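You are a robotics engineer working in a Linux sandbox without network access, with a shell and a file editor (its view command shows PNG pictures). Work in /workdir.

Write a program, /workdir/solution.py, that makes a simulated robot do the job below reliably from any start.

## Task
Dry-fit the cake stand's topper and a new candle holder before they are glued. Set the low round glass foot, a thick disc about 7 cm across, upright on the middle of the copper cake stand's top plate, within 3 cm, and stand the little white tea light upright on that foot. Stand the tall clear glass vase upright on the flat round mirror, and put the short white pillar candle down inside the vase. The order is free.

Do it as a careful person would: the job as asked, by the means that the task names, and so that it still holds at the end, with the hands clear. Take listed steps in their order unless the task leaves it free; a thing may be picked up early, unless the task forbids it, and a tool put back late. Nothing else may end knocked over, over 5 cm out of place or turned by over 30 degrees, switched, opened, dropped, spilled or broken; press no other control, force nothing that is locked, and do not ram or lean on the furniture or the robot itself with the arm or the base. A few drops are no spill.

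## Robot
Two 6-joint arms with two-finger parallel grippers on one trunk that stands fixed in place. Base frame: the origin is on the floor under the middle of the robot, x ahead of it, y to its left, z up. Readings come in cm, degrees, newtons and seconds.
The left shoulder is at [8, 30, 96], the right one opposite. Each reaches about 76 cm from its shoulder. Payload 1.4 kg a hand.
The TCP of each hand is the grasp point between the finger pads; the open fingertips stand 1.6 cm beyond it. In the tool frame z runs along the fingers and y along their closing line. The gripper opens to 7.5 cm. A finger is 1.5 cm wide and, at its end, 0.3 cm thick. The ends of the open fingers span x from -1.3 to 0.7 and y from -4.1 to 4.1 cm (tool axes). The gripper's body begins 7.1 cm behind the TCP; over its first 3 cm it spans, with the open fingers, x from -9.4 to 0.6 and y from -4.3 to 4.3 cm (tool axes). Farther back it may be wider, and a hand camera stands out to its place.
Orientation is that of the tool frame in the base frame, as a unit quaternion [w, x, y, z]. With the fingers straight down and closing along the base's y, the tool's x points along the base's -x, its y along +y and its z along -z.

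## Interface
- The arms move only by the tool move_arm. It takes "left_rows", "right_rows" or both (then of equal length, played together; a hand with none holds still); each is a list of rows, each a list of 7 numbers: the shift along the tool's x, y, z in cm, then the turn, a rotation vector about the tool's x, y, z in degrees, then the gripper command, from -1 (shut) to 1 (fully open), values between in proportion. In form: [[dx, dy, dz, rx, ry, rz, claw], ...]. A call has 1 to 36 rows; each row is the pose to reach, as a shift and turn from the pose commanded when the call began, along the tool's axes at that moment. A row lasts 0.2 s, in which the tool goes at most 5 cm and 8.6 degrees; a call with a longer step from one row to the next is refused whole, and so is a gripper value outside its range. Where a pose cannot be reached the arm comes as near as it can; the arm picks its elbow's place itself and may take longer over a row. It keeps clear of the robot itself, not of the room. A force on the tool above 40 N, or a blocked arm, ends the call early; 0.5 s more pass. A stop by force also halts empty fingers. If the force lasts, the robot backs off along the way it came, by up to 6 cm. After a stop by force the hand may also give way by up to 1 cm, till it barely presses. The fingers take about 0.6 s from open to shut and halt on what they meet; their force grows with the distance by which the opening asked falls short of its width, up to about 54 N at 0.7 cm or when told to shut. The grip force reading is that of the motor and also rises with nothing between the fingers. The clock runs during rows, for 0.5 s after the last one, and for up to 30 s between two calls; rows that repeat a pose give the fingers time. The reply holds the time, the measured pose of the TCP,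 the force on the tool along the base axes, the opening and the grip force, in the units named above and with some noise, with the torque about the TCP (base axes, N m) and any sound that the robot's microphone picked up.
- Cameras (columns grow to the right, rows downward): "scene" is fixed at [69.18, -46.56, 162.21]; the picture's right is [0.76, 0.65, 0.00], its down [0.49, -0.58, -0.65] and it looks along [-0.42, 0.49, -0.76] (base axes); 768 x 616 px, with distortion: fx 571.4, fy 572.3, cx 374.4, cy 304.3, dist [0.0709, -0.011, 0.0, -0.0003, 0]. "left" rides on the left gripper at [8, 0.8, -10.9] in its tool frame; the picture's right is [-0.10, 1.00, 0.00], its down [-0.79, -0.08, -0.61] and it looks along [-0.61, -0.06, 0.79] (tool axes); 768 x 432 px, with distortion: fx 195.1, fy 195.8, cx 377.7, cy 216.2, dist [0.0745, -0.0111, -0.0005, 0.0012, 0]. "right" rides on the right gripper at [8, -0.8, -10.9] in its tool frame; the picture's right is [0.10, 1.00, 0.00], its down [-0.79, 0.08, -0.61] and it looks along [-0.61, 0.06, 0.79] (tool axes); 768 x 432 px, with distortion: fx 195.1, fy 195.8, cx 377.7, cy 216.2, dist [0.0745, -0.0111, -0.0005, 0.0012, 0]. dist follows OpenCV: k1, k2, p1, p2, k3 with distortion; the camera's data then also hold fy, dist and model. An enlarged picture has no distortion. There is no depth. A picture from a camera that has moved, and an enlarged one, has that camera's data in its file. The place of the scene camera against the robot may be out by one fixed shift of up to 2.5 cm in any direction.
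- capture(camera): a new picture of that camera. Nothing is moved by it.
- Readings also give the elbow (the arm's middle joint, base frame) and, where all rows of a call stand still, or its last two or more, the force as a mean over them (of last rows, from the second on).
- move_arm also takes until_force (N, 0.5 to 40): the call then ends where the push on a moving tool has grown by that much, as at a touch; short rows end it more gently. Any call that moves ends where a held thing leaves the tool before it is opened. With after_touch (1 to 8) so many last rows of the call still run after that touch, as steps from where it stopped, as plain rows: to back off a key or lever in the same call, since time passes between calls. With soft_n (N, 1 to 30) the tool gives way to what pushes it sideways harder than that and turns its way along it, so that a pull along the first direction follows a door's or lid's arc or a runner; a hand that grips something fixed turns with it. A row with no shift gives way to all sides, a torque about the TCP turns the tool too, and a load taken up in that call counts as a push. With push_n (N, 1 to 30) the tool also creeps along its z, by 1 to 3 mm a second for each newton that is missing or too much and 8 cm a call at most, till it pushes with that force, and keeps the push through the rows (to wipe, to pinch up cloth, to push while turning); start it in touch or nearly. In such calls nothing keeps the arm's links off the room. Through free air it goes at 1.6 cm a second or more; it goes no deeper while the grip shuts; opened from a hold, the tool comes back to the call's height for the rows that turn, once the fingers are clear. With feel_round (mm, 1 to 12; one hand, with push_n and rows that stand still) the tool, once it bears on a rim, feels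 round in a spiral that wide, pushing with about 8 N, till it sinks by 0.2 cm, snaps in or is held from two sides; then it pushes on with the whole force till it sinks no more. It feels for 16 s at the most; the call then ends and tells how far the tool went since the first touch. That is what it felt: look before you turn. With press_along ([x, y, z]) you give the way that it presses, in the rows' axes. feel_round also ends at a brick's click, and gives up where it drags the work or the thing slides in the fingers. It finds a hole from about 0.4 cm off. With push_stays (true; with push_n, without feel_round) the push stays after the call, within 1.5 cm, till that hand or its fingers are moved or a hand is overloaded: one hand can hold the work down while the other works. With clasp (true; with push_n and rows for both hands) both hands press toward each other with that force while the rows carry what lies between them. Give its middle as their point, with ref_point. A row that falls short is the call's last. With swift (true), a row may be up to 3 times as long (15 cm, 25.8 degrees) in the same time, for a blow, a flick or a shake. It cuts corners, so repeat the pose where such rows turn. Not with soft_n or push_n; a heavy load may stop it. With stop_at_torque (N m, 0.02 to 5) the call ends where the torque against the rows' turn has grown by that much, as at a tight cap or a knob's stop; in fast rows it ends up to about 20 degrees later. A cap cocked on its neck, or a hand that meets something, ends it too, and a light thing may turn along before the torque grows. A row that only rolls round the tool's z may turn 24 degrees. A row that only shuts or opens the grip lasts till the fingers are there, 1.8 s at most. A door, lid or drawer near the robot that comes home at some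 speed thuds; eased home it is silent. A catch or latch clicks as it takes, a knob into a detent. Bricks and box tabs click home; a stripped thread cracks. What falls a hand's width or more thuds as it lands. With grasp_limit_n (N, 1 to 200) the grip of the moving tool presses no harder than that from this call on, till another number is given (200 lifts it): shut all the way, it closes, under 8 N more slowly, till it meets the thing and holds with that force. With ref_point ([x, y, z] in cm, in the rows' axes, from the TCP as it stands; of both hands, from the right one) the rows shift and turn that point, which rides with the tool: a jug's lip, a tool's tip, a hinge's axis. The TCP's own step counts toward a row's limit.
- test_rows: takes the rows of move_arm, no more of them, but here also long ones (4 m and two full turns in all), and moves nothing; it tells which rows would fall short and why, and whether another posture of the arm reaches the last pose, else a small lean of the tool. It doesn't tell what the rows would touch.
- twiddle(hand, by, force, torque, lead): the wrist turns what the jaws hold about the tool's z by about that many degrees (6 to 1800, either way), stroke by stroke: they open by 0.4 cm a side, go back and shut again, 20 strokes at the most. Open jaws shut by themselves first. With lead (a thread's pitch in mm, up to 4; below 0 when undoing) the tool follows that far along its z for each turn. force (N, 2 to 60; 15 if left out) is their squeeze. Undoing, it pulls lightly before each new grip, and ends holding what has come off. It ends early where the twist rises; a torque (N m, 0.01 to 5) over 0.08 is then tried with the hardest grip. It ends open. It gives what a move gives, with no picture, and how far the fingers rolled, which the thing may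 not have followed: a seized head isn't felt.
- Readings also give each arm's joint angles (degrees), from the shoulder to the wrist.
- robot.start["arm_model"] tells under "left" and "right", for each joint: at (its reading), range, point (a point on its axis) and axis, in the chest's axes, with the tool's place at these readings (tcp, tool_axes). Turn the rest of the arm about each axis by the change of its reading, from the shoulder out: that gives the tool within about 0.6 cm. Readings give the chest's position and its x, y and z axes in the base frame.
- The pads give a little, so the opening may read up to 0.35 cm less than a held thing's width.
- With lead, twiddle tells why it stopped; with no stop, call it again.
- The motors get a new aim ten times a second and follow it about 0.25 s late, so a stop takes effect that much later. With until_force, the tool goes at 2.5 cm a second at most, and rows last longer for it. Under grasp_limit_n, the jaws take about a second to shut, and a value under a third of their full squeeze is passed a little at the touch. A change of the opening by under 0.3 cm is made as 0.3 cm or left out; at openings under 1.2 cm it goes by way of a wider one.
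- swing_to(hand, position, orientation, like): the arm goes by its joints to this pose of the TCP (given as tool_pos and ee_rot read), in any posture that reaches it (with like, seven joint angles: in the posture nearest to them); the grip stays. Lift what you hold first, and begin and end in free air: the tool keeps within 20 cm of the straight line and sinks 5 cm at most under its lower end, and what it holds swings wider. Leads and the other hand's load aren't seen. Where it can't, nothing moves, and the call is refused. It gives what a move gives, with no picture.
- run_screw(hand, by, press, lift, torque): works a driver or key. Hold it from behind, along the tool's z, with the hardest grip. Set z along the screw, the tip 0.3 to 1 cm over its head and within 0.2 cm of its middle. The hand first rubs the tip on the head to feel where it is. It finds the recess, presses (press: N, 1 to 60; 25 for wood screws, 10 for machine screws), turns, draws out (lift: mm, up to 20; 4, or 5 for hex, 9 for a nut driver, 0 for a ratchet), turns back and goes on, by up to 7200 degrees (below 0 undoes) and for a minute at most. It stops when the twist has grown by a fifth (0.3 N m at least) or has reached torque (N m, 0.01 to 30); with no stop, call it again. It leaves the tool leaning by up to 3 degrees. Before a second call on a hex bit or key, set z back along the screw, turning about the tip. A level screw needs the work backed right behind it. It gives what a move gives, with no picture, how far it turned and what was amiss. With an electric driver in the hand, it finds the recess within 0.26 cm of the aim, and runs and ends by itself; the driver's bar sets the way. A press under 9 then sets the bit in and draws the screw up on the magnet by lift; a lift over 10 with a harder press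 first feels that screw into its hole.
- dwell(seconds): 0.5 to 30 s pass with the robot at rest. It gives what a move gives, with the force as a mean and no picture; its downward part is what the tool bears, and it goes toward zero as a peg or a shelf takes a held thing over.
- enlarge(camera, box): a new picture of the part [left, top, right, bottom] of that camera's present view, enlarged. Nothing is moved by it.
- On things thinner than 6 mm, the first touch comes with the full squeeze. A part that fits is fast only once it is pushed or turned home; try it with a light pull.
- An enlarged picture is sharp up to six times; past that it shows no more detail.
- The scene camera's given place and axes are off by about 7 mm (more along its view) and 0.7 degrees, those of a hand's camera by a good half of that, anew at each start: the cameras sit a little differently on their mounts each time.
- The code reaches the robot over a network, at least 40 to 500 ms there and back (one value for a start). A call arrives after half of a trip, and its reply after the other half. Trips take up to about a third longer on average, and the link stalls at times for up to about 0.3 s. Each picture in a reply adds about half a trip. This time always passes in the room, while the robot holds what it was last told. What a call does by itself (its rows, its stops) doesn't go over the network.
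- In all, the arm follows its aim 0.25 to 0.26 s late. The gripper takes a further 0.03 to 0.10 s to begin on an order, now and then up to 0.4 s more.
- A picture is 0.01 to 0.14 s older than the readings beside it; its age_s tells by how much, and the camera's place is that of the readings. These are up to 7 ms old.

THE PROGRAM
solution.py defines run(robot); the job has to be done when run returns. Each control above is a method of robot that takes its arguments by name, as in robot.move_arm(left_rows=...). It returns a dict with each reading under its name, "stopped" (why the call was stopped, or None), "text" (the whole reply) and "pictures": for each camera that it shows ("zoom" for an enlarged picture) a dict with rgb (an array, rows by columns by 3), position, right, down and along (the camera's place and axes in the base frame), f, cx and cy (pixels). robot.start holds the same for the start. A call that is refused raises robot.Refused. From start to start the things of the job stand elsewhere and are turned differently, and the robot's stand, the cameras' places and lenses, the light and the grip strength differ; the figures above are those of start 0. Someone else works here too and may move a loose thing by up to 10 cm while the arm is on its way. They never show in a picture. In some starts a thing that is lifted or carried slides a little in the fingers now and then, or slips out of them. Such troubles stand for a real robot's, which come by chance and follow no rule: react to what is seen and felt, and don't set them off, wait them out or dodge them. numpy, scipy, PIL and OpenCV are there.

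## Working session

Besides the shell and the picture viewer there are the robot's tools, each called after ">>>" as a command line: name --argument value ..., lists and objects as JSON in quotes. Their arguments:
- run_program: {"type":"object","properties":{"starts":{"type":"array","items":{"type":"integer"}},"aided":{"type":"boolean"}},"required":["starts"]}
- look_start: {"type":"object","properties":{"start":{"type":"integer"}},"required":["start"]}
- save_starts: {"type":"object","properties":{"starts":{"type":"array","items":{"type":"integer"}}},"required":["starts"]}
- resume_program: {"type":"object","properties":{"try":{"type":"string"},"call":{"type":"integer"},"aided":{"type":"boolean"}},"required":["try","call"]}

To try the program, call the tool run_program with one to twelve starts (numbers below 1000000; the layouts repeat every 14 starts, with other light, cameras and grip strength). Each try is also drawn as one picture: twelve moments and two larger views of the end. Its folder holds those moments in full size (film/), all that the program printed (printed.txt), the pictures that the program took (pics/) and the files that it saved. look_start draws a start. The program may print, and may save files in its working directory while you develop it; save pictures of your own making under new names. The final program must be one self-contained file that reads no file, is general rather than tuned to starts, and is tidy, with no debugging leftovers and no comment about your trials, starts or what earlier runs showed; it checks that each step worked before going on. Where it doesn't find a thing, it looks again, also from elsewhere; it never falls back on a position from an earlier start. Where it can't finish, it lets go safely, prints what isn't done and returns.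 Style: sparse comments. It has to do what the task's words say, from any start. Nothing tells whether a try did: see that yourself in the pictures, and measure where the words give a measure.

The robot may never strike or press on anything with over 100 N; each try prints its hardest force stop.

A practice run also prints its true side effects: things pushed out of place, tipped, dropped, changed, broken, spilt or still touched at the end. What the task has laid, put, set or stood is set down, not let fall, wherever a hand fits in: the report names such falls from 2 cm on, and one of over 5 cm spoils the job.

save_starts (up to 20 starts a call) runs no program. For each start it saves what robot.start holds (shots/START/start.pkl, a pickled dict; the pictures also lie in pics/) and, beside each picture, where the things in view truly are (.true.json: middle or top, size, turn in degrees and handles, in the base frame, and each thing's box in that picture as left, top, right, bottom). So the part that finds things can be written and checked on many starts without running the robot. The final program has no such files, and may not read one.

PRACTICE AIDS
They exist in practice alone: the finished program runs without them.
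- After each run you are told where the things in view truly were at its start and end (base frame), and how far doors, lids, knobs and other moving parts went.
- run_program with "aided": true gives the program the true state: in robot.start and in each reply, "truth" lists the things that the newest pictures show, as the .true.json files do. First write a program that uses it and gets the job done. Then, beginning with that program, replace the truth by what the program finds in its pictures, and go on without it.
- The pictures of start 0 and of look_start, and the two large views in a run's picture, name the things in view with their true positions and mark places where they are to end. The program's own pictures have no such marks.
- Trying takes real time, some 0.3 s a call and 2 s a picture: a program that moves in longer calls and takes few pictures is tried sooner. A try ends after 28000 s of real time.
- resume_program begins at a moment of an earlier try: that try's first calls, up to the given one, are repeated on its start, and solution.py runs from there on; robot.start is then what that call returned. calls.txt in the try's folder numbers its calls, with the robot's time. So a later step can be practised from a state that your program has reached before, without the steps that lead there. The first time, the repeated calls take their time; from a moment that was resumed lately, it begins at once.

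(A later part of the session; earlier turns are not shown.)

```bash
cd /workdir && ls && wc -l m/* && cat build.py && cat m/a_geom.py m/b_kin.py
```

```text
build.py
cache
dev
devlib.py
m
m_pinch
m_push
m_v2
mkcache.py
mkreplay.py
mont.py
o1
o2
pics
reach.py
reg0.py
runs
shots
solution.py
src
start0
t.py
t10.py
t11.py
t12.py
t13.py
t14.py
t15.py
t16.py
t17.py
t18.py
t19.py
t2.py
t20.py
t21.py
t22.py
t23.py
t24.py
t25.py
t26.py
t27.py
t3.py
t4.py
t5.py
t6.py
t7.py
t8.py
t9.py
tab.py
tplan.py
tr.sh
v
   69 m/a_geom.py
   64 m/b_kin.py
  114 m/c_room.py
  145 m/d_view.py
  202 m/e_arm.py
  156 m/f_plan.py
  127 m/g_calib.py
   76 m/h_find.py
  120 m/i_eyes.py
  266 m/j_job.py
 1339 total
import sys,re,glob
def build(extra=()):
    out=[]
    for f in sorted(glob.glob('/workdir/m/[a-z]_*.py'))+list(extra):
        s=re.sub(r'^from [a-z]_\w+ import \*\n','',open(f).read(),flags=re.M)
        out.append(s.strip('\n'))
    return '\n\n\n'.join(out)+'\n'
if __name__=='__main__': open('/workdir/solution.py','w').write(build(sys.argv[1:]))
"""Sets the glass foot and the tea light on the cake stand, and the vase with the candle on the mirror."""
import itertools
from dataclasses import dataclass, field

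import cv2
import numpy as np
from scipy import ndimage
from scipy.optimize import least_squares
from scipy.spatial.transform import Rotation

TABLE = 76.0
HANDS = ("right", "left")
X, Y, Z = np.eye(3)


class Trouble(Exception):
    """A step did not work."""


# ---------------------------------------------------------------- geometry (cm, radians, 4 x 4 poses)

def shift(by):
    by = np.asarray(by, float)
    pose = np.tile(np.eye(4), by.shape[:-1] + (1, 1))
    pose[..., :3, 3] = by
    return pose


def turn(axis, angle=1.0):
    vector = np.asarray(angle, float)[..., None] * axis
    pose = np.tile(np.eye(4), vector.shape[:-1] + (1, 1))
    pose[..., :3, :3] = Rotation.from_rotvec(vector.reshape(-1, 3)).as_matrix().reshape(pose[..., :3, :3].shape)
    return pose


def twist(six):
    return shift(six[:3]) @ turn(six[3:])


def untwist(pose):
    return np.concatenate([pose[..., :3, 3], Rotation.from_matrix(pose[..., :3, :3]).as_rotvec()], -1)


def inv(pose):
    return np.linalg.inv(pose)


def apply(pose, points):
    origin = pose[..., None, :3, 3] if pose.ndim > 2 else pose[:3, 3]
    return points @ pose[..., :3, :3].swapaxes(-1, -2) + origin


def norm(vectors):
    return np.linalg.norm(vectors, axis=-1)


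def grid(*axes):
    return np.stack(np.meshgrid(*axes, indexing="ij"), -1)


def downward(heading, pitch, roll=0.0):
    """Tool orientation: fingers down, leaning by pitch toward the heading and by roll along the closing line."""
    return turn(Z, heading) @ turn(X, roll) @ turn(Y, np.pi - np.asarray(pitch))


def given_pose(picture):
    pose = shift(picture["position"])
    pose[:3, :3] = Rotation.from_matrix(np.array([picture[axis] for axis in ("right", "down", "along")]).T).as_matrix()
    return pose
from a_geom import *
# ---------------------------------------------------------------- the arm's kinematics and bulk

LINK_STEPS = np.array([[0, 0, 0], [2, 0, 0], [0, 0, 26.4], [-6, 0, 24.5], [0, 0, 7.41], [0, 0, 0]])
LINK_AXES = np.array([Z, Y, Y, Y, X, Z])
WRIST_TO_TCP = np.array([4.4, 0, 16.62])
LOWEST = np.radians([-100, -60, 24, -86, -80, -114])
HIGHEST = np.radians([100, 110, 160, 86, 80, 114])
OPEN = 7.5


def link_frames(base, joints):
    """The frames of the six links, then of the TCP."""
    frames = [shift(base)]
    for k, (step, axis) in enumerate(zip(LINK_STEPS, LINK_AXES)):
        frames.append(frames[-1] @ shift(step) @ turn(axis, joints[..., k]))
    return frames[1:] + [frames[-1] @ shift(WRIST_TO_TCP)]


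def solve_joints(base, pose):
    """Joint angles for TCP poses, elbow up; a pose out of reach gives angles beyond the limits."""
    wrist = pose[..., :3, 3] - pose[..., :3, :3] @ WRIST_TO_TCP - base
    swing = np.arctan2(wrist[..., 1], wrist[..., 0])
    m = turn(Z, -swing) @ pose
    slope = np.arctan2(m[..., 0, 2], m[..., 2, 2]) % (2 * np.pi)
    out = norm(wrist[..., :2]) - LINK_STEPS[1, 0] - LINK_STEPS[4, 2] * np.sin(slope)
    up = wrist[..., 2] - LINK_STEPS[4, 2] * np.cos(slope)
    upper, fore = norm(LINK_STEPS[2:4])
    bend = np.arccos(np.clip((out ** 2 + up ** 2 - upper ** 2 - fore ** 2) / (2 * upper * fore), -1, 1))
    shoulder = np.arctan2(out, up) - np.arctan2(fore * np.sin(bend), upper + fore * np.cos(bend))
    elbow = bend - np.arctan2(LINK_STEPS[3, 0], LINK_STEPS[3, 2])
    return np.stack([swing, shoulder, elbow, slope - shoulder - elbow,
                     -np.arcsin(m[..., 1, 2].clip(-1, 1)), np.arctan2(m[..., 1, 0], m[..., 1, 1])], -1)


def slack(joints):
    """How far the joints stay from their nearest limit."""
    return np.minimum(joints - LOWEST, HIGHEST - joints).min(-1)


# Spheres (x, y, z, radius) in the frames of link_frames.
BULK = {
    1: np.linspace([0, 0, 9, 4.2], [0, 0, 26.4, 4.2], 5),
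    2: np.vstack([np.linspace([-5.5, 0, 4, 3.8], [-6, 0, 24.5, 3.8], 7), [-2, 0, 2, 4.5]]),
    3: np.array([[0, 0, 3.5, 3.8], [-3.5, 0, 7.4, 3.4], [-7, 0, 7.4, 3.4]]),
    6: np.vstack([[[x, y, -8.2, 1.9] for x in (-0.9, -4.4, -7.9) for y in (-2.8, 0, 2.8)],
                  [[-4.4, 0, -11.8, 3.3], [-8.2, 0, -10.3, 1.9], [-4.4, 0, -16, 3.5], [8.9, 0, -12.1, 2.4]],
                  np.linspace([0, 0, -12.3, 1.2], [6, 0, -12.3, 1.2], 4)]),
}
FINGER = np.vstack([[[0.1, 0.15, 1.2, 0.5], [0, 0.3, 0.1, 0.7], [-1.2, 0.3, 0, 0.6], [-0.1, 0.4, -1.4, 0.85],
                     [-2.2, 0.4, -1.4, 0.85]],
                    np.linspace([-0.2, 0.7, -3.1, 1], [-4.2, 0.7, -3.1, 1], 3),
                    np.linspace([-0.4, 1, -4.8, 1.2], [-6.2, 1, -4.8, 1.2], 3),
                    np.linspace([0, 1.8, -6.5, 0.9], [-8.7, 1.8, -6.5, 0.9], 6)])


def finger_spheres(opening):
    finger = FINGER + [0, opening / 2, 0, 0]
    return np.vstack([finger, finger * [1, -1, 1, 1]])


def placed(frame, spheres):
    centres = apply(frame, spheres[:, :3])
    return np.concatenate([centres, np.broadcast_to(spheres[:, 3:], centres.shape[:-1] + (1,))], -1)
```

```bash
cd /workdir && cat m/c_room.py m/d_view.py
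```

```text
from b_kin import *
# ---------------------------------------------------------------- the things and the room

@dataclass(eq=False)
class Thing:
    """A round thing; its frame lies in the middle of its underside."""
    name: str
    bulk: list                      # cylinders: radius, bottom, top
    outline: list                   # convex pieces: how much greyer than the table, and (radius, height) pairs
    least: float                    # the likeness from which it counts as seen
    seat: float = 0.0               # height of the surface that another thing stands on
    play: float = 0.0               # how far from its middle that thing may stand
    mouth: float = 0.0              # how low the TCP can go over it
    rough: float = 0.0              # how far its true outline strays from the round one
    pose: np.ndarray = None
    missing: bool = True
    mishaps: list = field(default_factory=list)     # the arm and grip of each move that failed

    @property
    def radius(self):
        return max(part[0] for part in self.bulk)

    @property
    def height(self):
        return self.bulk[-1][2]

    @property
    def place(self):
        return self.pose[:3, 3]

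    @property
    def top(self):
        return self.place + self.seat * Z

    def stands_on(self, other):
        if self.missing or other.missing:
            return False
        off = self.place - other.top
        return norm(off[:2]) < other.play and abs(off[2]) < 1

    def box(self, margin):
        side = self.radius + margin
        return apply(self.pose, grid([-side, side], [-side, side], [-1, self.height + 1]).reshape(-1, 3))

    def spheres(self):
        """Small spheres that line the thing from within."""
        rings = []
        for radius, bottom, top in self.bulk:
            size = min(0.8, (top - bottom) / 2)
            for z in np.linspace(bottom + size, top - size, int((top - bottom) / 4) + 1):
                rings.append(np.c_[circle(radius - size, z, 8), np.full(8, size)])
        return np.vstack(rings)


def circle(radius, z, count):
    angles = np.arange(count) * 2 * np.pi / count
    return np.stack([radius * np.cos(angles), radius * np.sin(angles), np.full(count, z)], -1)


def cylinder_gap(spheres, x, y, radius, bottom, top):
    side = np.hypot(spheres[..., 0] - x, spheres[..., 1] - y) - radius
    end = np.maximum(bottom - spheres[..., 2], spheres[..., 2] - top)
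    return np.hypot(side.clip(0), end.clip(0)) + np.maximum(side, end).clip(None, 0) - spheres[..., 3]


class Room:
    """The things of the job, and the tall ones that stand in its way."""

    def __init__(self):
        self.stand = Thing("cake stand", [(4.4, 0, 21), (10.2, 9.5, 11.4), (8.1, 21, 22.9)],
                           [(-0.3, [(7.85, 22.7)]), (-0.3, [(9.95, 10.9)])], 0.13, seat=21.6, play=2.7, rough=0.3)
        self.mirror = Thing("mirror", [(6.35, 0, 0.3)], [(1, [(6.35, 0.3)])], 0.33, seat=0.3, play=2)
        self.vase = Thing("vase", [(4.1, 0, 18)], [(1, [(4.05, 0.1), (4.05, 18)]), (0, [(4, 0.1)]), (0, [(3.95, 18)])],
                          0.17, seat=0.9, play=1.8, mouth=18.5)
        self.candle = Thing("pillar candle", [(2.9, 0, 9.4)],
                            [(1, [(2.8, 0.1), (2.8, 9.1)]), (1, [(2.82, 9.1)]), (0.5, [(2.05, 8.45)])], 0.21)
        self.foot = Thing("glass foot", [(3.6, 0, 1.7), (2.2, 1.7, 2.45)],
                          [(1, [(3.6, 0.25), (2.95, 1.8), (2.1, 2.5)]), (0, [(3.62, 0.06)])], 0.21, seat=2.45, play=1.5)
        self.light = Thing("tea light", [(1.9, 0, 1.7), (0.5, 1.7, 3.6)],
                           [(0.5, [(1.85, 0.15), (1.85, 1.7)]), (1, [(1.85, 1.7)]), (0.5, [(1.62, 1.7)])], 0.27)
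        holders = [Thing("candle holder", [(4.4, 0, top)],
                         [(-1, [(3.95, top)]), (0.5, [(4.25, top - 10.7), (4.25, top)])], 0.15) for top in (19.6, 23.6)]
        spool = Thing("ribbon spool", [(4.8, 0, 5.9)],
                      [(-0.5, [(4.7, 5.8)]), (-0.5, [(1.25, 5.8)]), (0.5, [(4.75, 0.1)])], 0.18)
        self.needed = [self.stand, self.mirror, self.vase, self.candle, self.foot, self.light]
        self.things = [*holders, spool, *self.needed]
        self.goals = {self.vase: self.mirror, self.candle: self.vase, self.foot: self.stand, self.light: self.foot}
        self.stacks = [(self.stand, self.foot, self.light), (self.mirror, self.vase, self.candle)]

    def stack_of(self, thing):
        return next((stack for stack in self.stacks if thing in stack), (thing,))

    def beneath(self, thing):
        """What a thing may touch where it stands."""
        return [self.mirror, *([self.stand] if thing.place[2] > TABLE + 20 else [])]

    def undone(self):
        return [thing for thing, support in self.goals.items() if not thing.stands_on(support)]

    def floor(self, spheres):
        """The height of what may lie under spheres: the glue gun left of the stand, beads and the like elsewhere."""
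        return TABLE + np.where(spheres[..., 1] + spheres[..., 3] > self.stand.place[1] + 10, 3.0, 0.6)

    def gaps(self, spheres, ignore=(), floor=TABLE):
        """How far spheres stay from the trunk, from the things and above a given height."""
        x, z, size = spheres[..., 0], spheres[..., 2], spheres[..., 3]
        gap = np.minimum(np.maximum(x - 14, z - 89.5) - size, cylinder_gap(spheres, 0, 0, 6, 0, 200))
        gap = np.minimum(gap, z - floor - size)
        for thing in self.things:
            if thing.pose is not None and thing not in ignore:
                px, py, pz = thing.place
                for radius, bottom, top in thing.bulk:
                    gap = np.minimum(gap, cylinder_gap(spheres, px, py, radius, pz + bottom, pz + top))
        return gap
from c_room import *
# ---------------------------------------------------------------- pictures

MAP_SIZE = (320, 240)


class View:
    """A picture with the pose of its camera, and with what hides parts of it."""

    def __init__(self, picture, pose, cover=(), filled=1):
        self.rgb, self.pose, self.cover, self.filled = picture["rgb"], pose, cover, filled
        self.focal = np.array([picture["f"], picture.get("fy", picture["f"])])
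        self.centre = np.array([picture["cx"], picture["cy"]])
        self.dist = np.array(picture.get("dist", np.zeros(5)))
        self.size = np.array(self.rgb.shape[1::-1])
        self.layers = {}

    @property
    def eye(self):
        return self.pose[:3, 3]

    def seen_from(self, other):
        """The same picture with the pose and the cover of another view."""
        self.pose, self.cover, self.layers = other.pose, other.cover, {}
        return self

    def project(self, points):
        local = (points - self.eye) @ self.pose[:3, :3]
        flat = local[..., :2] / local[..., 2:].clip(1e-3)
        if self.dist.any():
            k1, k2, p1, p2, _ = self.dist
            r2 = (flat ** 2).sum(-1, keepdims=True).clip(0, 5)
            flat = flat * (1 + r2 * (k1 + k2 * r2) + 2 * (flat @ [[p2], [p1]]).clip(-0.1, 0.1)) + r2 * [p2, p1]
        return flat * self.focal + self.centre

    def rays(self, points):
        local = (points - self.eye) @ self.pose[:3, :3]
        return local / norm(local)[..., None]

    def sample(self, image, pixels, outside=0.0):
        flat = pixels.reshape(-1, 2).clip(-9, 30000).astype(np.float32)
        rows = np.pad(flat, ((0, -len(flat) % 1000), (0, 0))).reshape(-1, 1000, 2)
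        values = cv2.remap(image, rows, None, cv2.INTER_LINEAR, borderValue=[outside] * 4)
        return values.reshape(-1, *image.shape[2:])[:len(flat)].reshape(pixels.shape[:-1] + image.shape[2:])

    def clear(self):
        """A small map of the picture: 1 where it shows the room, 0 where something covers it."""
        if "clear" not in self.layers:
            pixels = (grid(*(np.linspace(0, 1, n) for n in MAP_SIZE[::-1]))[..., ::-1] * (self.size - 1)).reshape(-1, 1, 2)
            matrix = np.c_[np.r_[np.diag(self.focal), [[0, 0]]], [*self.centre, 1]]
            rays = np.c_[cv2.undistortPoints(pixels, matrix, self.dist)[:, 0], np.ones(len(pixels))]
            rays = rays / norm(rays)[:, None] @ self.pose[:3, :3].T
            free = np.ones(len(rays), np.float32)
            for *centre, radius in self.cover:
                span = norm(centre - self.eye)
                if span > 1.5 * radius:
                    free[rays @ (centre - self.eye) > np.sqrt(span ** 2 - radius ** 2)] = 0
            self.layers["clear"] = free.reshape(MAP_SIZE[::-1]) * self.filled
        return self.layers["clear"]

    def clearness(self, pixels):
        return self.sample(self.clear(), pixels * (np.array(MAP_SIZE) - 1) / (self.size - 1))

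    def shows(self, points):
        return self.clearness(self.project(points)) > 0.9

    def light(self):
        return np.log(self.rgb.astype(np.float32) + 10)

    def edges(self, blur, pixels):
        """At each pixel: the doubled angle of an edge times its saturated strength, then the way it gets greyer."""
        blur = 2 ** (np.round(2 * np.log2(np.clip(blur, 1, 40))) / 2)
        size = tuple(self.size // max(1, int(blur / 2.5)))
        scale = size / self.size
        if blur not in self.layers:
            wide, fine = blur * scale[0], max(1.0, 0.4 * blur * scale[0])
            pair = self.light() @ np.float32([[0.3, -1], [0.4, 0], [0.3, 1]])
            pair = cv2.GaussianBlur(cv2.resize(pair, size, interpolation=cv2.INTER_AREA), (0, 0), fine)
            gx, gy = (cv2.Sobel(pair, -1, *order, scale=fine / 8) for order in ((1, 0), (0, 1)))
            power = gx ** 2 + gy ** 2 + np.float32([0.008, 0.005]) ** 2
            lines = np.dstack([gx[..., 0] ** 2 - gy[..., 0] ** 2, 2 * gx[..., 0] * gy[..., 0]]) / power[..., :1]
            greyer = np.dstack([gx[..., 1], gy[..., 1]]) / np.sqrt(power[..., 1:])
            field = np.dstack([lines, greyer]) * cv2.resize(self.clear(), size)[..., None]
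            field = cv2.GaussianBlur(field, (0, 0), 0.6 * wide) - cv2.blur(field, (int(4 * wide) * 2 + 1,) * 2)
            self.layers[blur] = (100 * field + 128.5).clip(0, 255).astype(np.uint8)
        return (self.sample(self.layers[blur], (pixels + 0.5) * scale - 0.5, 128) - np.float32(128)) / 100

    def support(self, points, steps, outer, leeway):
        """How well the picture bears out short strokes in space, 1 at best, and what share of them it shows.

        A stroke marked as outer has a thing to its left (in the picture) that is greyer than the table.
        """
        pixels = self.project(points)
        stroke = self.project(points + 0.1 * steps) - pixels
        length = norm(stroke) + 1e-9
        tx, ty = stroke[..., 0] / length, stroke[..., 1] / length
        field = self.edges(leeway * self.focal[0] / np.median(norm(points - self.eye)), pixels)
        fit = field[..., 0] * (ty ** 2 - tx ** 2) - 2 * field[..., 1] * tx * ty
        fit = fit + outer * (field[..., 2] * ty - field[..., 3] * tx)
        length /= length.sum(-1, keepdims=True)
        return (fit * length).sum(-1), (self.clearness(pixels) * length).sum(-1)


def climb(score, spread, leeways, count=300):
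    """The parameters near zero with the best score(parameters, leeway), by ever closer random tries."""
    random, best = np.random.default_rng(0), np.zeros(len(spread))
    for leeway in leeways:
        for closer in (1, 0.5, 0.25):
            tries = best + random.normal(0, closer * leeway / leeways[0], (count, len(spread))) * spread
            tries[0] = best
            scores = score(tries, leeway) - 0.003 * ((tries / spread) ** 2).sum(1)
            best = tries[scores.argmax()]
    return best


def enlarged(robot, camera, view, points, zoom=6):
    """One sharp picture of the part of a view that holds the points, stitched from enlargements of at least that zoom."""
    pixels = view.project(points)
    low, high = pixels.min(0).clip(0, view.size), pixels.max(0).clip(0, view.size)
    if (high - low).min() < 8:
        return view
    counts = np.ceil((high - low) * zoom / view.size).astype(int)
    step = (high - low) / counts
    half = 0.53 * view.size * max(1 / 6, (step / view.size).max())
    tiles = []
    for index in np.ndindex(*counts):
        middle = np.clip(low + (np.array(index) + 0.5) * step, half.clip(0, view.size / 2),
                         (view.size - half).clip(view.size / 2))
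        box = np.r_[(middle - half).clip(0), (middle + half).clip(0, view.size)]
        tiles.append(robot.enlarge(camera=camera, box=box.round().astype(int).tolist())["pictures"]["zoom"])
    focal = tiles[0]["f"]
    spans = np.array([(np.array([[0, 0], tile["rgb"].shape[1::-1]]) - [tile["cx"], tile["cy"]]) * focal / tile["f"]
                      for tile in tiles])
    corner = spans[:, 0].min(0)
    size = tuple(np.round(spans[:, 1].max(0) - corner).astype(int))
    total, weight = np.zeros(size[::-1] + (3,), np.float32), np.zeros(size[::-1], np.float32)
    for tile, span in zip(tiles, spans):
        warp = np.c_[np.eye(2) * focal / tile["f"], span[0] - corner]
        inside = ndimage.distance_transform_cdt(np.pad(np.ones(tile["rgb"].shape[:2]), 1))[1:-1, 1:-1]
        inside = cv2.warpAffine(inside.astype(np.float32), warp, size)
        total += cv2.warpAffine(tile["rgb"], warp, size, borderMode=cv2.BORDER_REPLICATE) * inside[..., None]
        weight += inside
    picture = {"rgb": (total / (weight[..., None] + 1e-6)).round().astype(np.uint8),
               "f": focal, "cx": -corner[0], "cy": -corner[1]}
    return View(picture, view.pose, view.cover, cv2.erode(cv2.resize(weight, MAP_SIZE), None) > 0)
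```

```bash
cd /workdir && cat m/e_arm.py m/f_plan.py
```

```text
from c_room import *
# ---------------------------------------------------------------- moving an arm

FRICTION = np.radians([0.18, 0.48, 0.28, 0.18, 0.12, 0.18])
LIMIT_RESERVE = np.radians([20, 6, 8, 1.5, 7, 3.5])


def resample(path, shares, along=None):
    along = np.linspace(0, 1, len(path)) if along is None else along
    return np.stack([np.interp(shares, along, column) for column in path.T], -1)


def straight(start, goal, count):
    way = untwist(inv(start) @ goal) * np.linspace(0, 1, count)[:, None]
    return start @ shift(way[:, :3]) @ turn(way[:, 3:])


class Arm:
    """Joint angles here are the true ones: those read, plus an offset that the hand camera measures."""

    def __init__(self, robot, hand, room):
        self.robot, self.hand, self.room = robot, hand, room
        self.side = 1 if hand == "left" else -1
        self.base = np.add(robot.start["chest position"], [*robot.start["arm_model"][hand]["point"][0][:2], 0])
        self.reply = robot.start
        self.aim = self.read_pose()
        self.given_mount = inv(self.aim) @ given_pose(robot.start["pictures"][hand])
        self.mount = self.given_mount
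        self.offset = self.usual_offset = np.zeros(6)
        self.sure = False
        self.lag, self.sense = np.zeros(6), np.zeros(6)
        self.opening = OPEN
        self.grip = self.load = self.hold = None
        self.random = np.random.default_rng(0)

    def read(self, name):
        return self.reply[f"{self.hand}_{name}"]

    def read_pose(self):
        pose = shift(self.read("tool_pos"))
        pose[:3, :3] = Rotation.from_quat(np.roll(self.read("ee_rot"), -1)).as_matrix()
        return pose

    def tool(self, joints):
        return link_frames(self.base, joints)[-1]

    def solve(self, pose):
        return solve_joints(self.base, pose)

    def slack(self, joints):
        return slack(joints - self.offset)

    def reach(self, poses):
        """Joint angles for the poses; where one is out of reach, the fingers lean as little as will do."""
        joints = self.solve(poses[:, None] @ turn(Y, np.radians(sorted(range(-10, 11), key=abs))))
        return joints[np.arange(len(poses)), self.slack(joints).clip(None, -0.7 * LIMIT_RESERVE.min()).argmax(1)]

    @property
    def joints(self):
        return self.solve(self.read_pose()) + self.offset

    @property
    def pose(self):
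        return self.tool(self.joints)

    def bulk(self, joints, opening=None):
        """The spheres of the arm without its fingers, and those of the fingers."""
        frames = link_frames(self.base, joints)
        fingers = finger_spheres(self.read("grip_width") if opening is None else opening)
        return np.concatenate([placed(frames[k], part) for k, part in BULK.items()], -2), placed(frames[-1], fingers)

    def gaps(self, joints):
        carried = [placed(self.tool(joints) @ self.hold, self.load.spheres())] if self.load else []
        return self.room.gaps(np.concatenate([*self.bulk(joints), *carried], -2), ignore=[self.load])

    def send(self, aims, **options):
        steps = untwist(inv(self.aim) @ aims)
        rows = np.c_[steps[:, :3], np.degrees(steps[:, 3:]), np.full(len(steps), 2 * self.opening / OPEN - 1)]
        self.reply = self.robot.move_arm(**{f"{self.hand}_rows": rows.tolist()}, **options)
        self.aim = aims[-1]
        if self.reply["stopped"] or "out of reach" in self.reply["text"]:
            self.aim = self.read_pose()
            raise Trouble(f"the {self.hand} arm was stopped")

    def set_fingers(self, opening, force=200):
        self.opening = opening
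        self.send(np.array([self.aim] * 2), grasp_limit_n=force)

    def follow(self, path):
        """Runs along a joint path, the slower the nearer to things, leading each joint by its friction."""
        path = resample(path, np.linspace(0, 1, 200))
        pace = np.clip(self.gaps(path[1:]).min(-1) / 1.5, 1, 2.2 if self.load else 3.5)
        aims = [self.solve(self.aim)]
        for before, after in zip(path, path[1:]):
            self.sense = np.clip(self.sense + (after - before) / np.radians(0.2), -1, 1)
            aims.append(after - self.offset + self.lag + self.sense * FRICTION)
        aims = np.clip(aims, LOWEST - LIMIT_RESERVE, HIGHEST + LIMIT_RESERVE)
        poses = self.tool(aims)
        steps = untwist(inv(poses[:-1]) @ poses[1:])
        along = np.cumsum([0, *np.maximum(norm(steps[:, :3]) / pace, norm(steps[:, 3:]) / np.radians(6)) + 1e-9])
        speeds = np.array([1.0] if along[-1] < 0.5 else [0.25, 0.6, *np.ones(int(along[-1])), 0.6, 0.3, 0.1])
        poses = self.tool(resample(aims, np.cumsum(speeds) / speeds.sum() * along[-1], along))
        for part in np.array_split(poses, (len(poses) + 35) // 36):
            self.send(part)

    def glide(self, goal, press=0.0):
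        """Moves the tool in a straight line, aiming all the way that far below it."""
        path = self.reach(shift(-press * Z) @ straight(self.pose, goal, 12))
        if self.slack(path[-1]) < -LIMIT_RESERVE.min():
            raise Trouble(f"the {self.hand} arm cannot reach that far")
        self.follow(path)

    def settle(self, goal, within=0.25, tries=3):
        """Works off what the tool trails behind a goal in free air."""
        weights = np.array([1, 1, 1, 10, 10, 10])
        for _ in range(tries):
            now, pose = self.joints, self.pose
            error = untwist(inv(pose) @ goal) * weights
            if norm(error) < within:
                break
            if norm(error) > 6:
                raise Trouble(f"the {self.hand} arm has not arrived")
            effect = untwist(inv(pose) @ self.tool(now + 1e-3 * np.eye(6))) * weights * 1e3
            step = np.linalg.solve(effect @ effect.T + 12 * np.eye(6), effect @ error)
            self.lag = self.solve(self.aim) - (now - self.offset) - self.sense * FRICTION
            self.follow(np.array([now, now + 0.9 * step]))

    def weigh(self, paths):
        """The cost of joint paths, and how far they stay from the room and from the first joint's axis."""
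        tools = self.tool(paths)
        wrists = apply(tools, -WRIST_TO_TCP[None])[..., 0, :] - self.base
        gaps = np.minimum(self.gaps(paths).min(-1), norm(wrists[..., :2]) - 10)
        steps = norm(np.diff(tools[..., :3, 3], axis=1)) + 10 * norm(np.diff(paths, axis=1))
        strain = 3 * (3.5 - gaps).clip(0) ** 2
        if self.load:
            strain += 10 * (1 - (tools @ self.hold)[..., 2, 2])
        return (steps * (1 + strain[:, 1:] + strain[:, :-1])).sum(1), gaps

    def route(self, goal):
        """A short and free joint path, found by bending the straight one at random."""
        knots = mean = np.linspace(self.joints, goal, 5)
        blend = resample(np.eye(5), np.linspace(0, 1, 33))
        bends = np.array([[0, 0.7, 1, 0.7, 0], [0, 1, 0.4, 0, 0], [0, 0, 0.4, 1, 0]]).T
        for spread in (0, *np.geomspace(0.3, 0.02, 16 if self.load else 5)):
            noise = self.random.normal(0, spread, (90 if spread else 0, 3, 6)) * [0.5, 1, 1, 1, 0.5, 0.5]
            tries = np.concatenate([[knots, mean], knots + bends @ noise])
            tries[:, 1:-1] = tries[:, 1:-1].clip(LOWEST + self.offset + 0.03, HIGHEST + self.offset - 0.03)
            costs, gaps = self.weigh(blend @ tries)
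            best = costs.argsort()[:8]
            knots, mean, gaps = tries[best[0]], tries[best].mean(0), gaps[best[0]]
            if not spread and gaps.min() > min(3, gaps[0] - 0.05, gaps[-1] - 0.05):
                break
        if gaps.min() < min(1.5, gaps[0] - 0.3, gaps[-1] - 0.3):
            raise Trouble(f"there is no free way for the {self.hand} arm")
        return knots

    def travel(self, goal):
        if not self.load:
            self.lag, self.offset = np.zeros(6), self.usual_offset
        joints = self.solve(goal)
        if self.slack(joints) < -0.1:
            raise Trouble(f"the {self.hand} arm cannot reach that far")
        if norm(joints - self.joints) > 0.04:
            self.follow(self.route(joints))

    def withdraw(self):
        """Lifts the hand out of a close spot, as far as that gains room and the arm reaches."""
        path = self.reach(shift(np.linspace(0, 14, 29)[:, None] * Z) @ self.pose)
        gaps = self.gaps(path)
        free = (gaps > gaps[0].clip(None, 0.5) - 0.1).all(1) & (self.slack(path) > -LIMIT_RESERVE.min())
        last = np.where(np.logical_and.accumulate(free), gaps.min(1).clip(None, 3), -np.inf).argmax()
        if last:
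            self.follow(path[:last + 1])

    def rise(self):
        """Lifts the hand over everything: aside as little as needed, then straight up."""
        now, ways = self.pose, []
        heading = np.arctan2(*(now[:2, 3] - self.base[:2])[::-1])
        for step, pitch in itertools.product(grid(np.arange(-6, 1, 1.5), np.arange(-6, 9.1, 1.5), [0]).reshape(-1, 3),
                                             np.radians([15, 22, 30])):
            aside = shift(step) @ now
            top = shift([*aside[:2, 3], 107]) @ downward(heading, pitch)
            path = self.solve(np.concatenate([straight(now, aside, 4), straight(aside, top, 10)]))
            if self.slack(path[4:]).min() > 0:
                gaps = self.gaps(path)
                strain = 3 * ((2.5 - gaps[4:]).clip(0) ** 2).max(1).sum()
                strain += 30 * (gaps[0].clip(None, 1.5) - gaps[1:4]).clip(0).max()
                ways.append((norm(step) + 5 * pitch + strain, path))
        if not ways:
            raise Trouble(f"the {self.hand} hand cannot be lifted")
        path = min(ways, key=lambda way: way[0])[1]
        self.follow(path[:4])
        self.follow(path[4:])

    def outlook(self, swing, reach=34, height=107, pitch=20, spin=0):
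        """A pose above everything; swing counts in degrees toward the other arm."""
        heading = -self.side * np.radians(swing)
        place = [self.base[0] + reach * np.cos(heading), self.base[1] + reach * np.sin(heading), height]
        return shift(place) @ downward(heading, np.radians(pitch)) @ turn(Z, np.radians(spin))

    def park(self):
        self.travel(self.outlook(-50, reach=26))
from e_arm import *
# ---------------------------------------------------------------- choosing how to move a thing

HEADINGS = turn(Z, np.radians(np.arange(0, 360, 10)))
PATIENCE = 10                       # mishaps after which a thing is left alone


@dataclass
class Grip:
    """How the fingers meet a thing: a point of the tool is brought to a point of the thing."""
    on_tool: tuple
    on_thing: list                  # the choices
    best_pitch: float
    opening: float
    rise: float                     # how far above the grasp the hand comes and goes
    width: tuple = None             # least and most that the fingers read while they hold it
    secure: float = 0.0             # below this reading it has slid to the very tips
    force: float = 200
    hover: float = 2.8              # the room under the load: more than it can slide down in the fingers
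    press: float = 0.0              # how far the fingertips are aimed beyond what they rest on

    def choices(self):
        """Tool poses in the thing's frame, and what each costs."""
        for point, pitch in itertools.product(self.on_thing, range(-10, 61, 5)):
            yield (shift(point) @ downward(0, np.radians(pitch)) @ shift(np.negative(self.on_tool)),
                   ((pitch - self.best_pitch) / 15) ** 2)


GRIPS = {
    "vase": Grip((-1.2, 0, -1.2), [(0, 3.95, 17.7), (0, -3.95, 17.7)], 20, 3.4, 5.5, (0.15, 1.2), hover=4.2),
    "pillar candle": Grip((-0.2, 0, 1.3), [(0, 0, 7.9)], 25, OPEN, 4.2, (4.9, 6.1)),
    "glass foot": Grip((0.3, 0, 1.6), [(0, 0, 0.1)], 15, OPEN, 4.5, (6.2, 7.3), secure=6.93, press=0.8),
    "tea light": Grip((0, 0, 1.3), [(0, 0, 0.9)], 15, 5.8, 4.5, (3.1, 4.1), force=20),
}
# Shut fingertips move a thing along x: from behind it, or with their pads pressed on its top.
PUSHES = {
    "glass foot": [Grip((0, 0, 1.6), [(-3, 0, 1.9)], 10, 0, 1.8, press=0.5),
                   Grip((0.3, 0, 1.6), [(0.6, 0, 2.45)], 10, 0, 1.8, press=2.2)],
    "tea light": [Grip((0, 0, 1.6), [(-2.9, 0, 1)], 10, 0, 2.4)],
}
PUSH_LEANS = grid(np.arange(-30, 61, 15), np.arange(-60, 61, 20)).reshape(-1, 2)
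FINGER_SIDES = np.array([[0, 0, -1], [-0.7, 0, -0.7]])


@dataclass
class Move:
    cost: float
    thing: Thing
    arm: Arm = None
    grip: Grip = None
    grasp: np.ndarray = None        # the tool in the thing's frame
    push: np.ndarray = None         # the way, if the thing is only to be pushed along the table


def stance_costs(arm, tools, rise, opening, touched, held=None):
    """What it costs to stand at each tool pose and to rise from it; infinite where the arm can't."""
    joints = arm.solve(shift(np.linspace(0, rise, 3)[:, None] * Z)[:, None] @ tools)
    reserve = np.degrees(arm.slack(joints).min(0))
    able = reserve > 1
    costs = np.full(len(tools), np.inf)
    if able.any():
        joints = joints[:, able]
        body, fingers = arm.bulk(joints, opening)
        gap = np.minimum(arm.room.gaps(body, [held], arm.room.floor(body)).min((0, 2)),
                         arm.room.gaps(fingers, touched, floor=0).min((0, 2)) + 0.5)
        stretch = (40 - np.degrees(joints[..., 2].min(0))).clip(0)
        costs[able] = (np.where(gap > 0.7, (4 - gap).clip(0) ** 2, np.inf) + ((8 - reserve[able]).clip(0) / 5) ** 2
                       + (stretch / 12) ** 2 + joints[0, :, 4] ** 2 + 0.5 * joints[0, :, 5] ** 2)
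    return costs


def release_poses(support, grip, grasps):
    """Tool poses that let go of a thing on the support, and how far above them the thing clears its top."""
    seated = shift(support.top) @ grasps
    short = np.clip(support.place[2] + support.mouth - seated[..., 2, 3].min(), 0, None)
    return shift(short * Z) @ seated, support.height + grip.hover - support.seat - short


def best_release(arm, thing, support, grasp):
    """The cost of setting the thing on the support with this grasp, and the grasp turned to its best heading."""
    grip, touched = GRIPS[thing.name], [thing, support, arm.room.goals.get(support)]
    costs = stance_costs(arm, *release_poses(support, grip, HEADINGS @ grasp), grip.opening, touched, thing)
    return costs.min(), HEADINGS[costs.argmin()] @ grasp


def best_move(arms, thing):
    grip, best = GRIPS[thing.name], Move(np.inf, thing)
    for arm, (grasp, cost) in itertools.product(arms, sorted(grip.choices(), key=lambda choice: choice[1])):
        cost += min(len(thing.mishaps), 4) * arm.random.uniform(0, 1.5)
        if cost < best.cost:
            costs = cost + stance_costs(arm, thing.pose @ HEADINGS @ grasp, grip.rise, grip.opening,
                                        [thing, *arm.room.beneath(thing)])
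            if costs.min() < best.cost:
                costs += best_release(arm, thing, arm.room.goals[thing], grasp)[0]
            if costs.min() < best.cost:
                best = Move(costs.min(), thing, arm, grip, HEADINGS[costs.argmin()] @ grasp)
    return best


def push_grasps(thing, grip, heading):
    """Tool poses in the thing's frame that push it toward a heading, and what each costs."""
    tips = (HEADINGS[:, None] @ downward(0, *np.radians(PUSH_LEANS.T)) @ shift(np.negative(grip.on_tool))).reshape(-1, 4, 4)
    leans = np.tile(PUSH_LEANS, (len(HEADINGS), 1))
    if grip.on_thing[0][2] == thing.seat:
        awkward = np.where(leans[:, 1] == 0, 2, np.inf)
    else:
        sides = tips[:, :3, :3] @ FINGER_SIDES.T
        overhang = np.degrees(np.arctan2(heading[:3, 0] @ sides, Z @ sides)).max(1).clip(0)
        awkward = np.where(overhang < 62, (overhang / 18) ** 2, np.inf)
    return (shift(apply(heading, np.array(grip.on_thing[0]))) @ tips,
            awkward + norm((leans - [grip.best_pitch, 0]) / 30) ** 2)


def best_push(arms, thing):
    """How to push a hemmed-in thing to where it can be gripped."""
    room, start, best = arms[0].room, thing.pose, Move(np.inf, thing)
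    for length, heading in itertools.product((3.5, 6, 9, 12), HEADINGS[::2]):
        way = length * heading[:3, 0]
        steps = shift(np.linspace(0, way, 4)) @ start
        gaps = room.gaps(placed(steps, thing.spheres()), [thing], floor=0).min(1)
        thing.pose = steps[-1]
        onward = length / 2 + best_move(arms, thing).cost if gaps.min() >= min(gaps[0], 1) else np.inf
        thing.pose = start
        for arm, grip in itertools.product(arms, PUSHES[thing.name] if onward < best.cost else []):
            grasps, costs = push_grasps(thing, grip, heading)
            costs += onward + thing.mishaps.count((arm, grip)) * arm.random.uniform(6, 12)
            for step in steps:
                left = costs < best.cost
                if left.any():
                    costs[left] += stance_costs(arm, step @ grasps[left], grip.rise, 0, [thing, *room.beneath(thing)]) / 2
            if costs.min() < best.cost:
                best = Move(costs.min(), thing, arm, grip, grasps[costs.argmin()], way)
    return best


def next_move(arms, room):
    """The first move of the order that leaves the hands the most room; things are pushed only where no order will do."""
    known = {}

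    def cheapest(pushing):
        undone = tuple(room.undone())
        if (undone, pushing) not in known:
            options = []
            for thing in undone:
                support, pose = room.goals[thing], thing.pose
                if not (thing.missing or support.missing or support in undone) and len(thing.mishaps) < PATIENCE:
                    move = best_move(arms, thing)
                    if pushing and not move.arm and thing.name in PUSHES:
                        move = best_push(arms, thing)
                    thing.pose = shift(support.top)
                    options.append((min(move.cost, 1000) + 0.99 * cheapest(pushing)[0], move))
                    thing.pose = pose
            known[undone, pushing] = min(options, key=lambda option: (not option[1].arm, option[0]), default=(0, None))
        return known[undone, pushing]

    return cheapest(pushing=cheapest(pushing=False)[0] > 500)[1]
```

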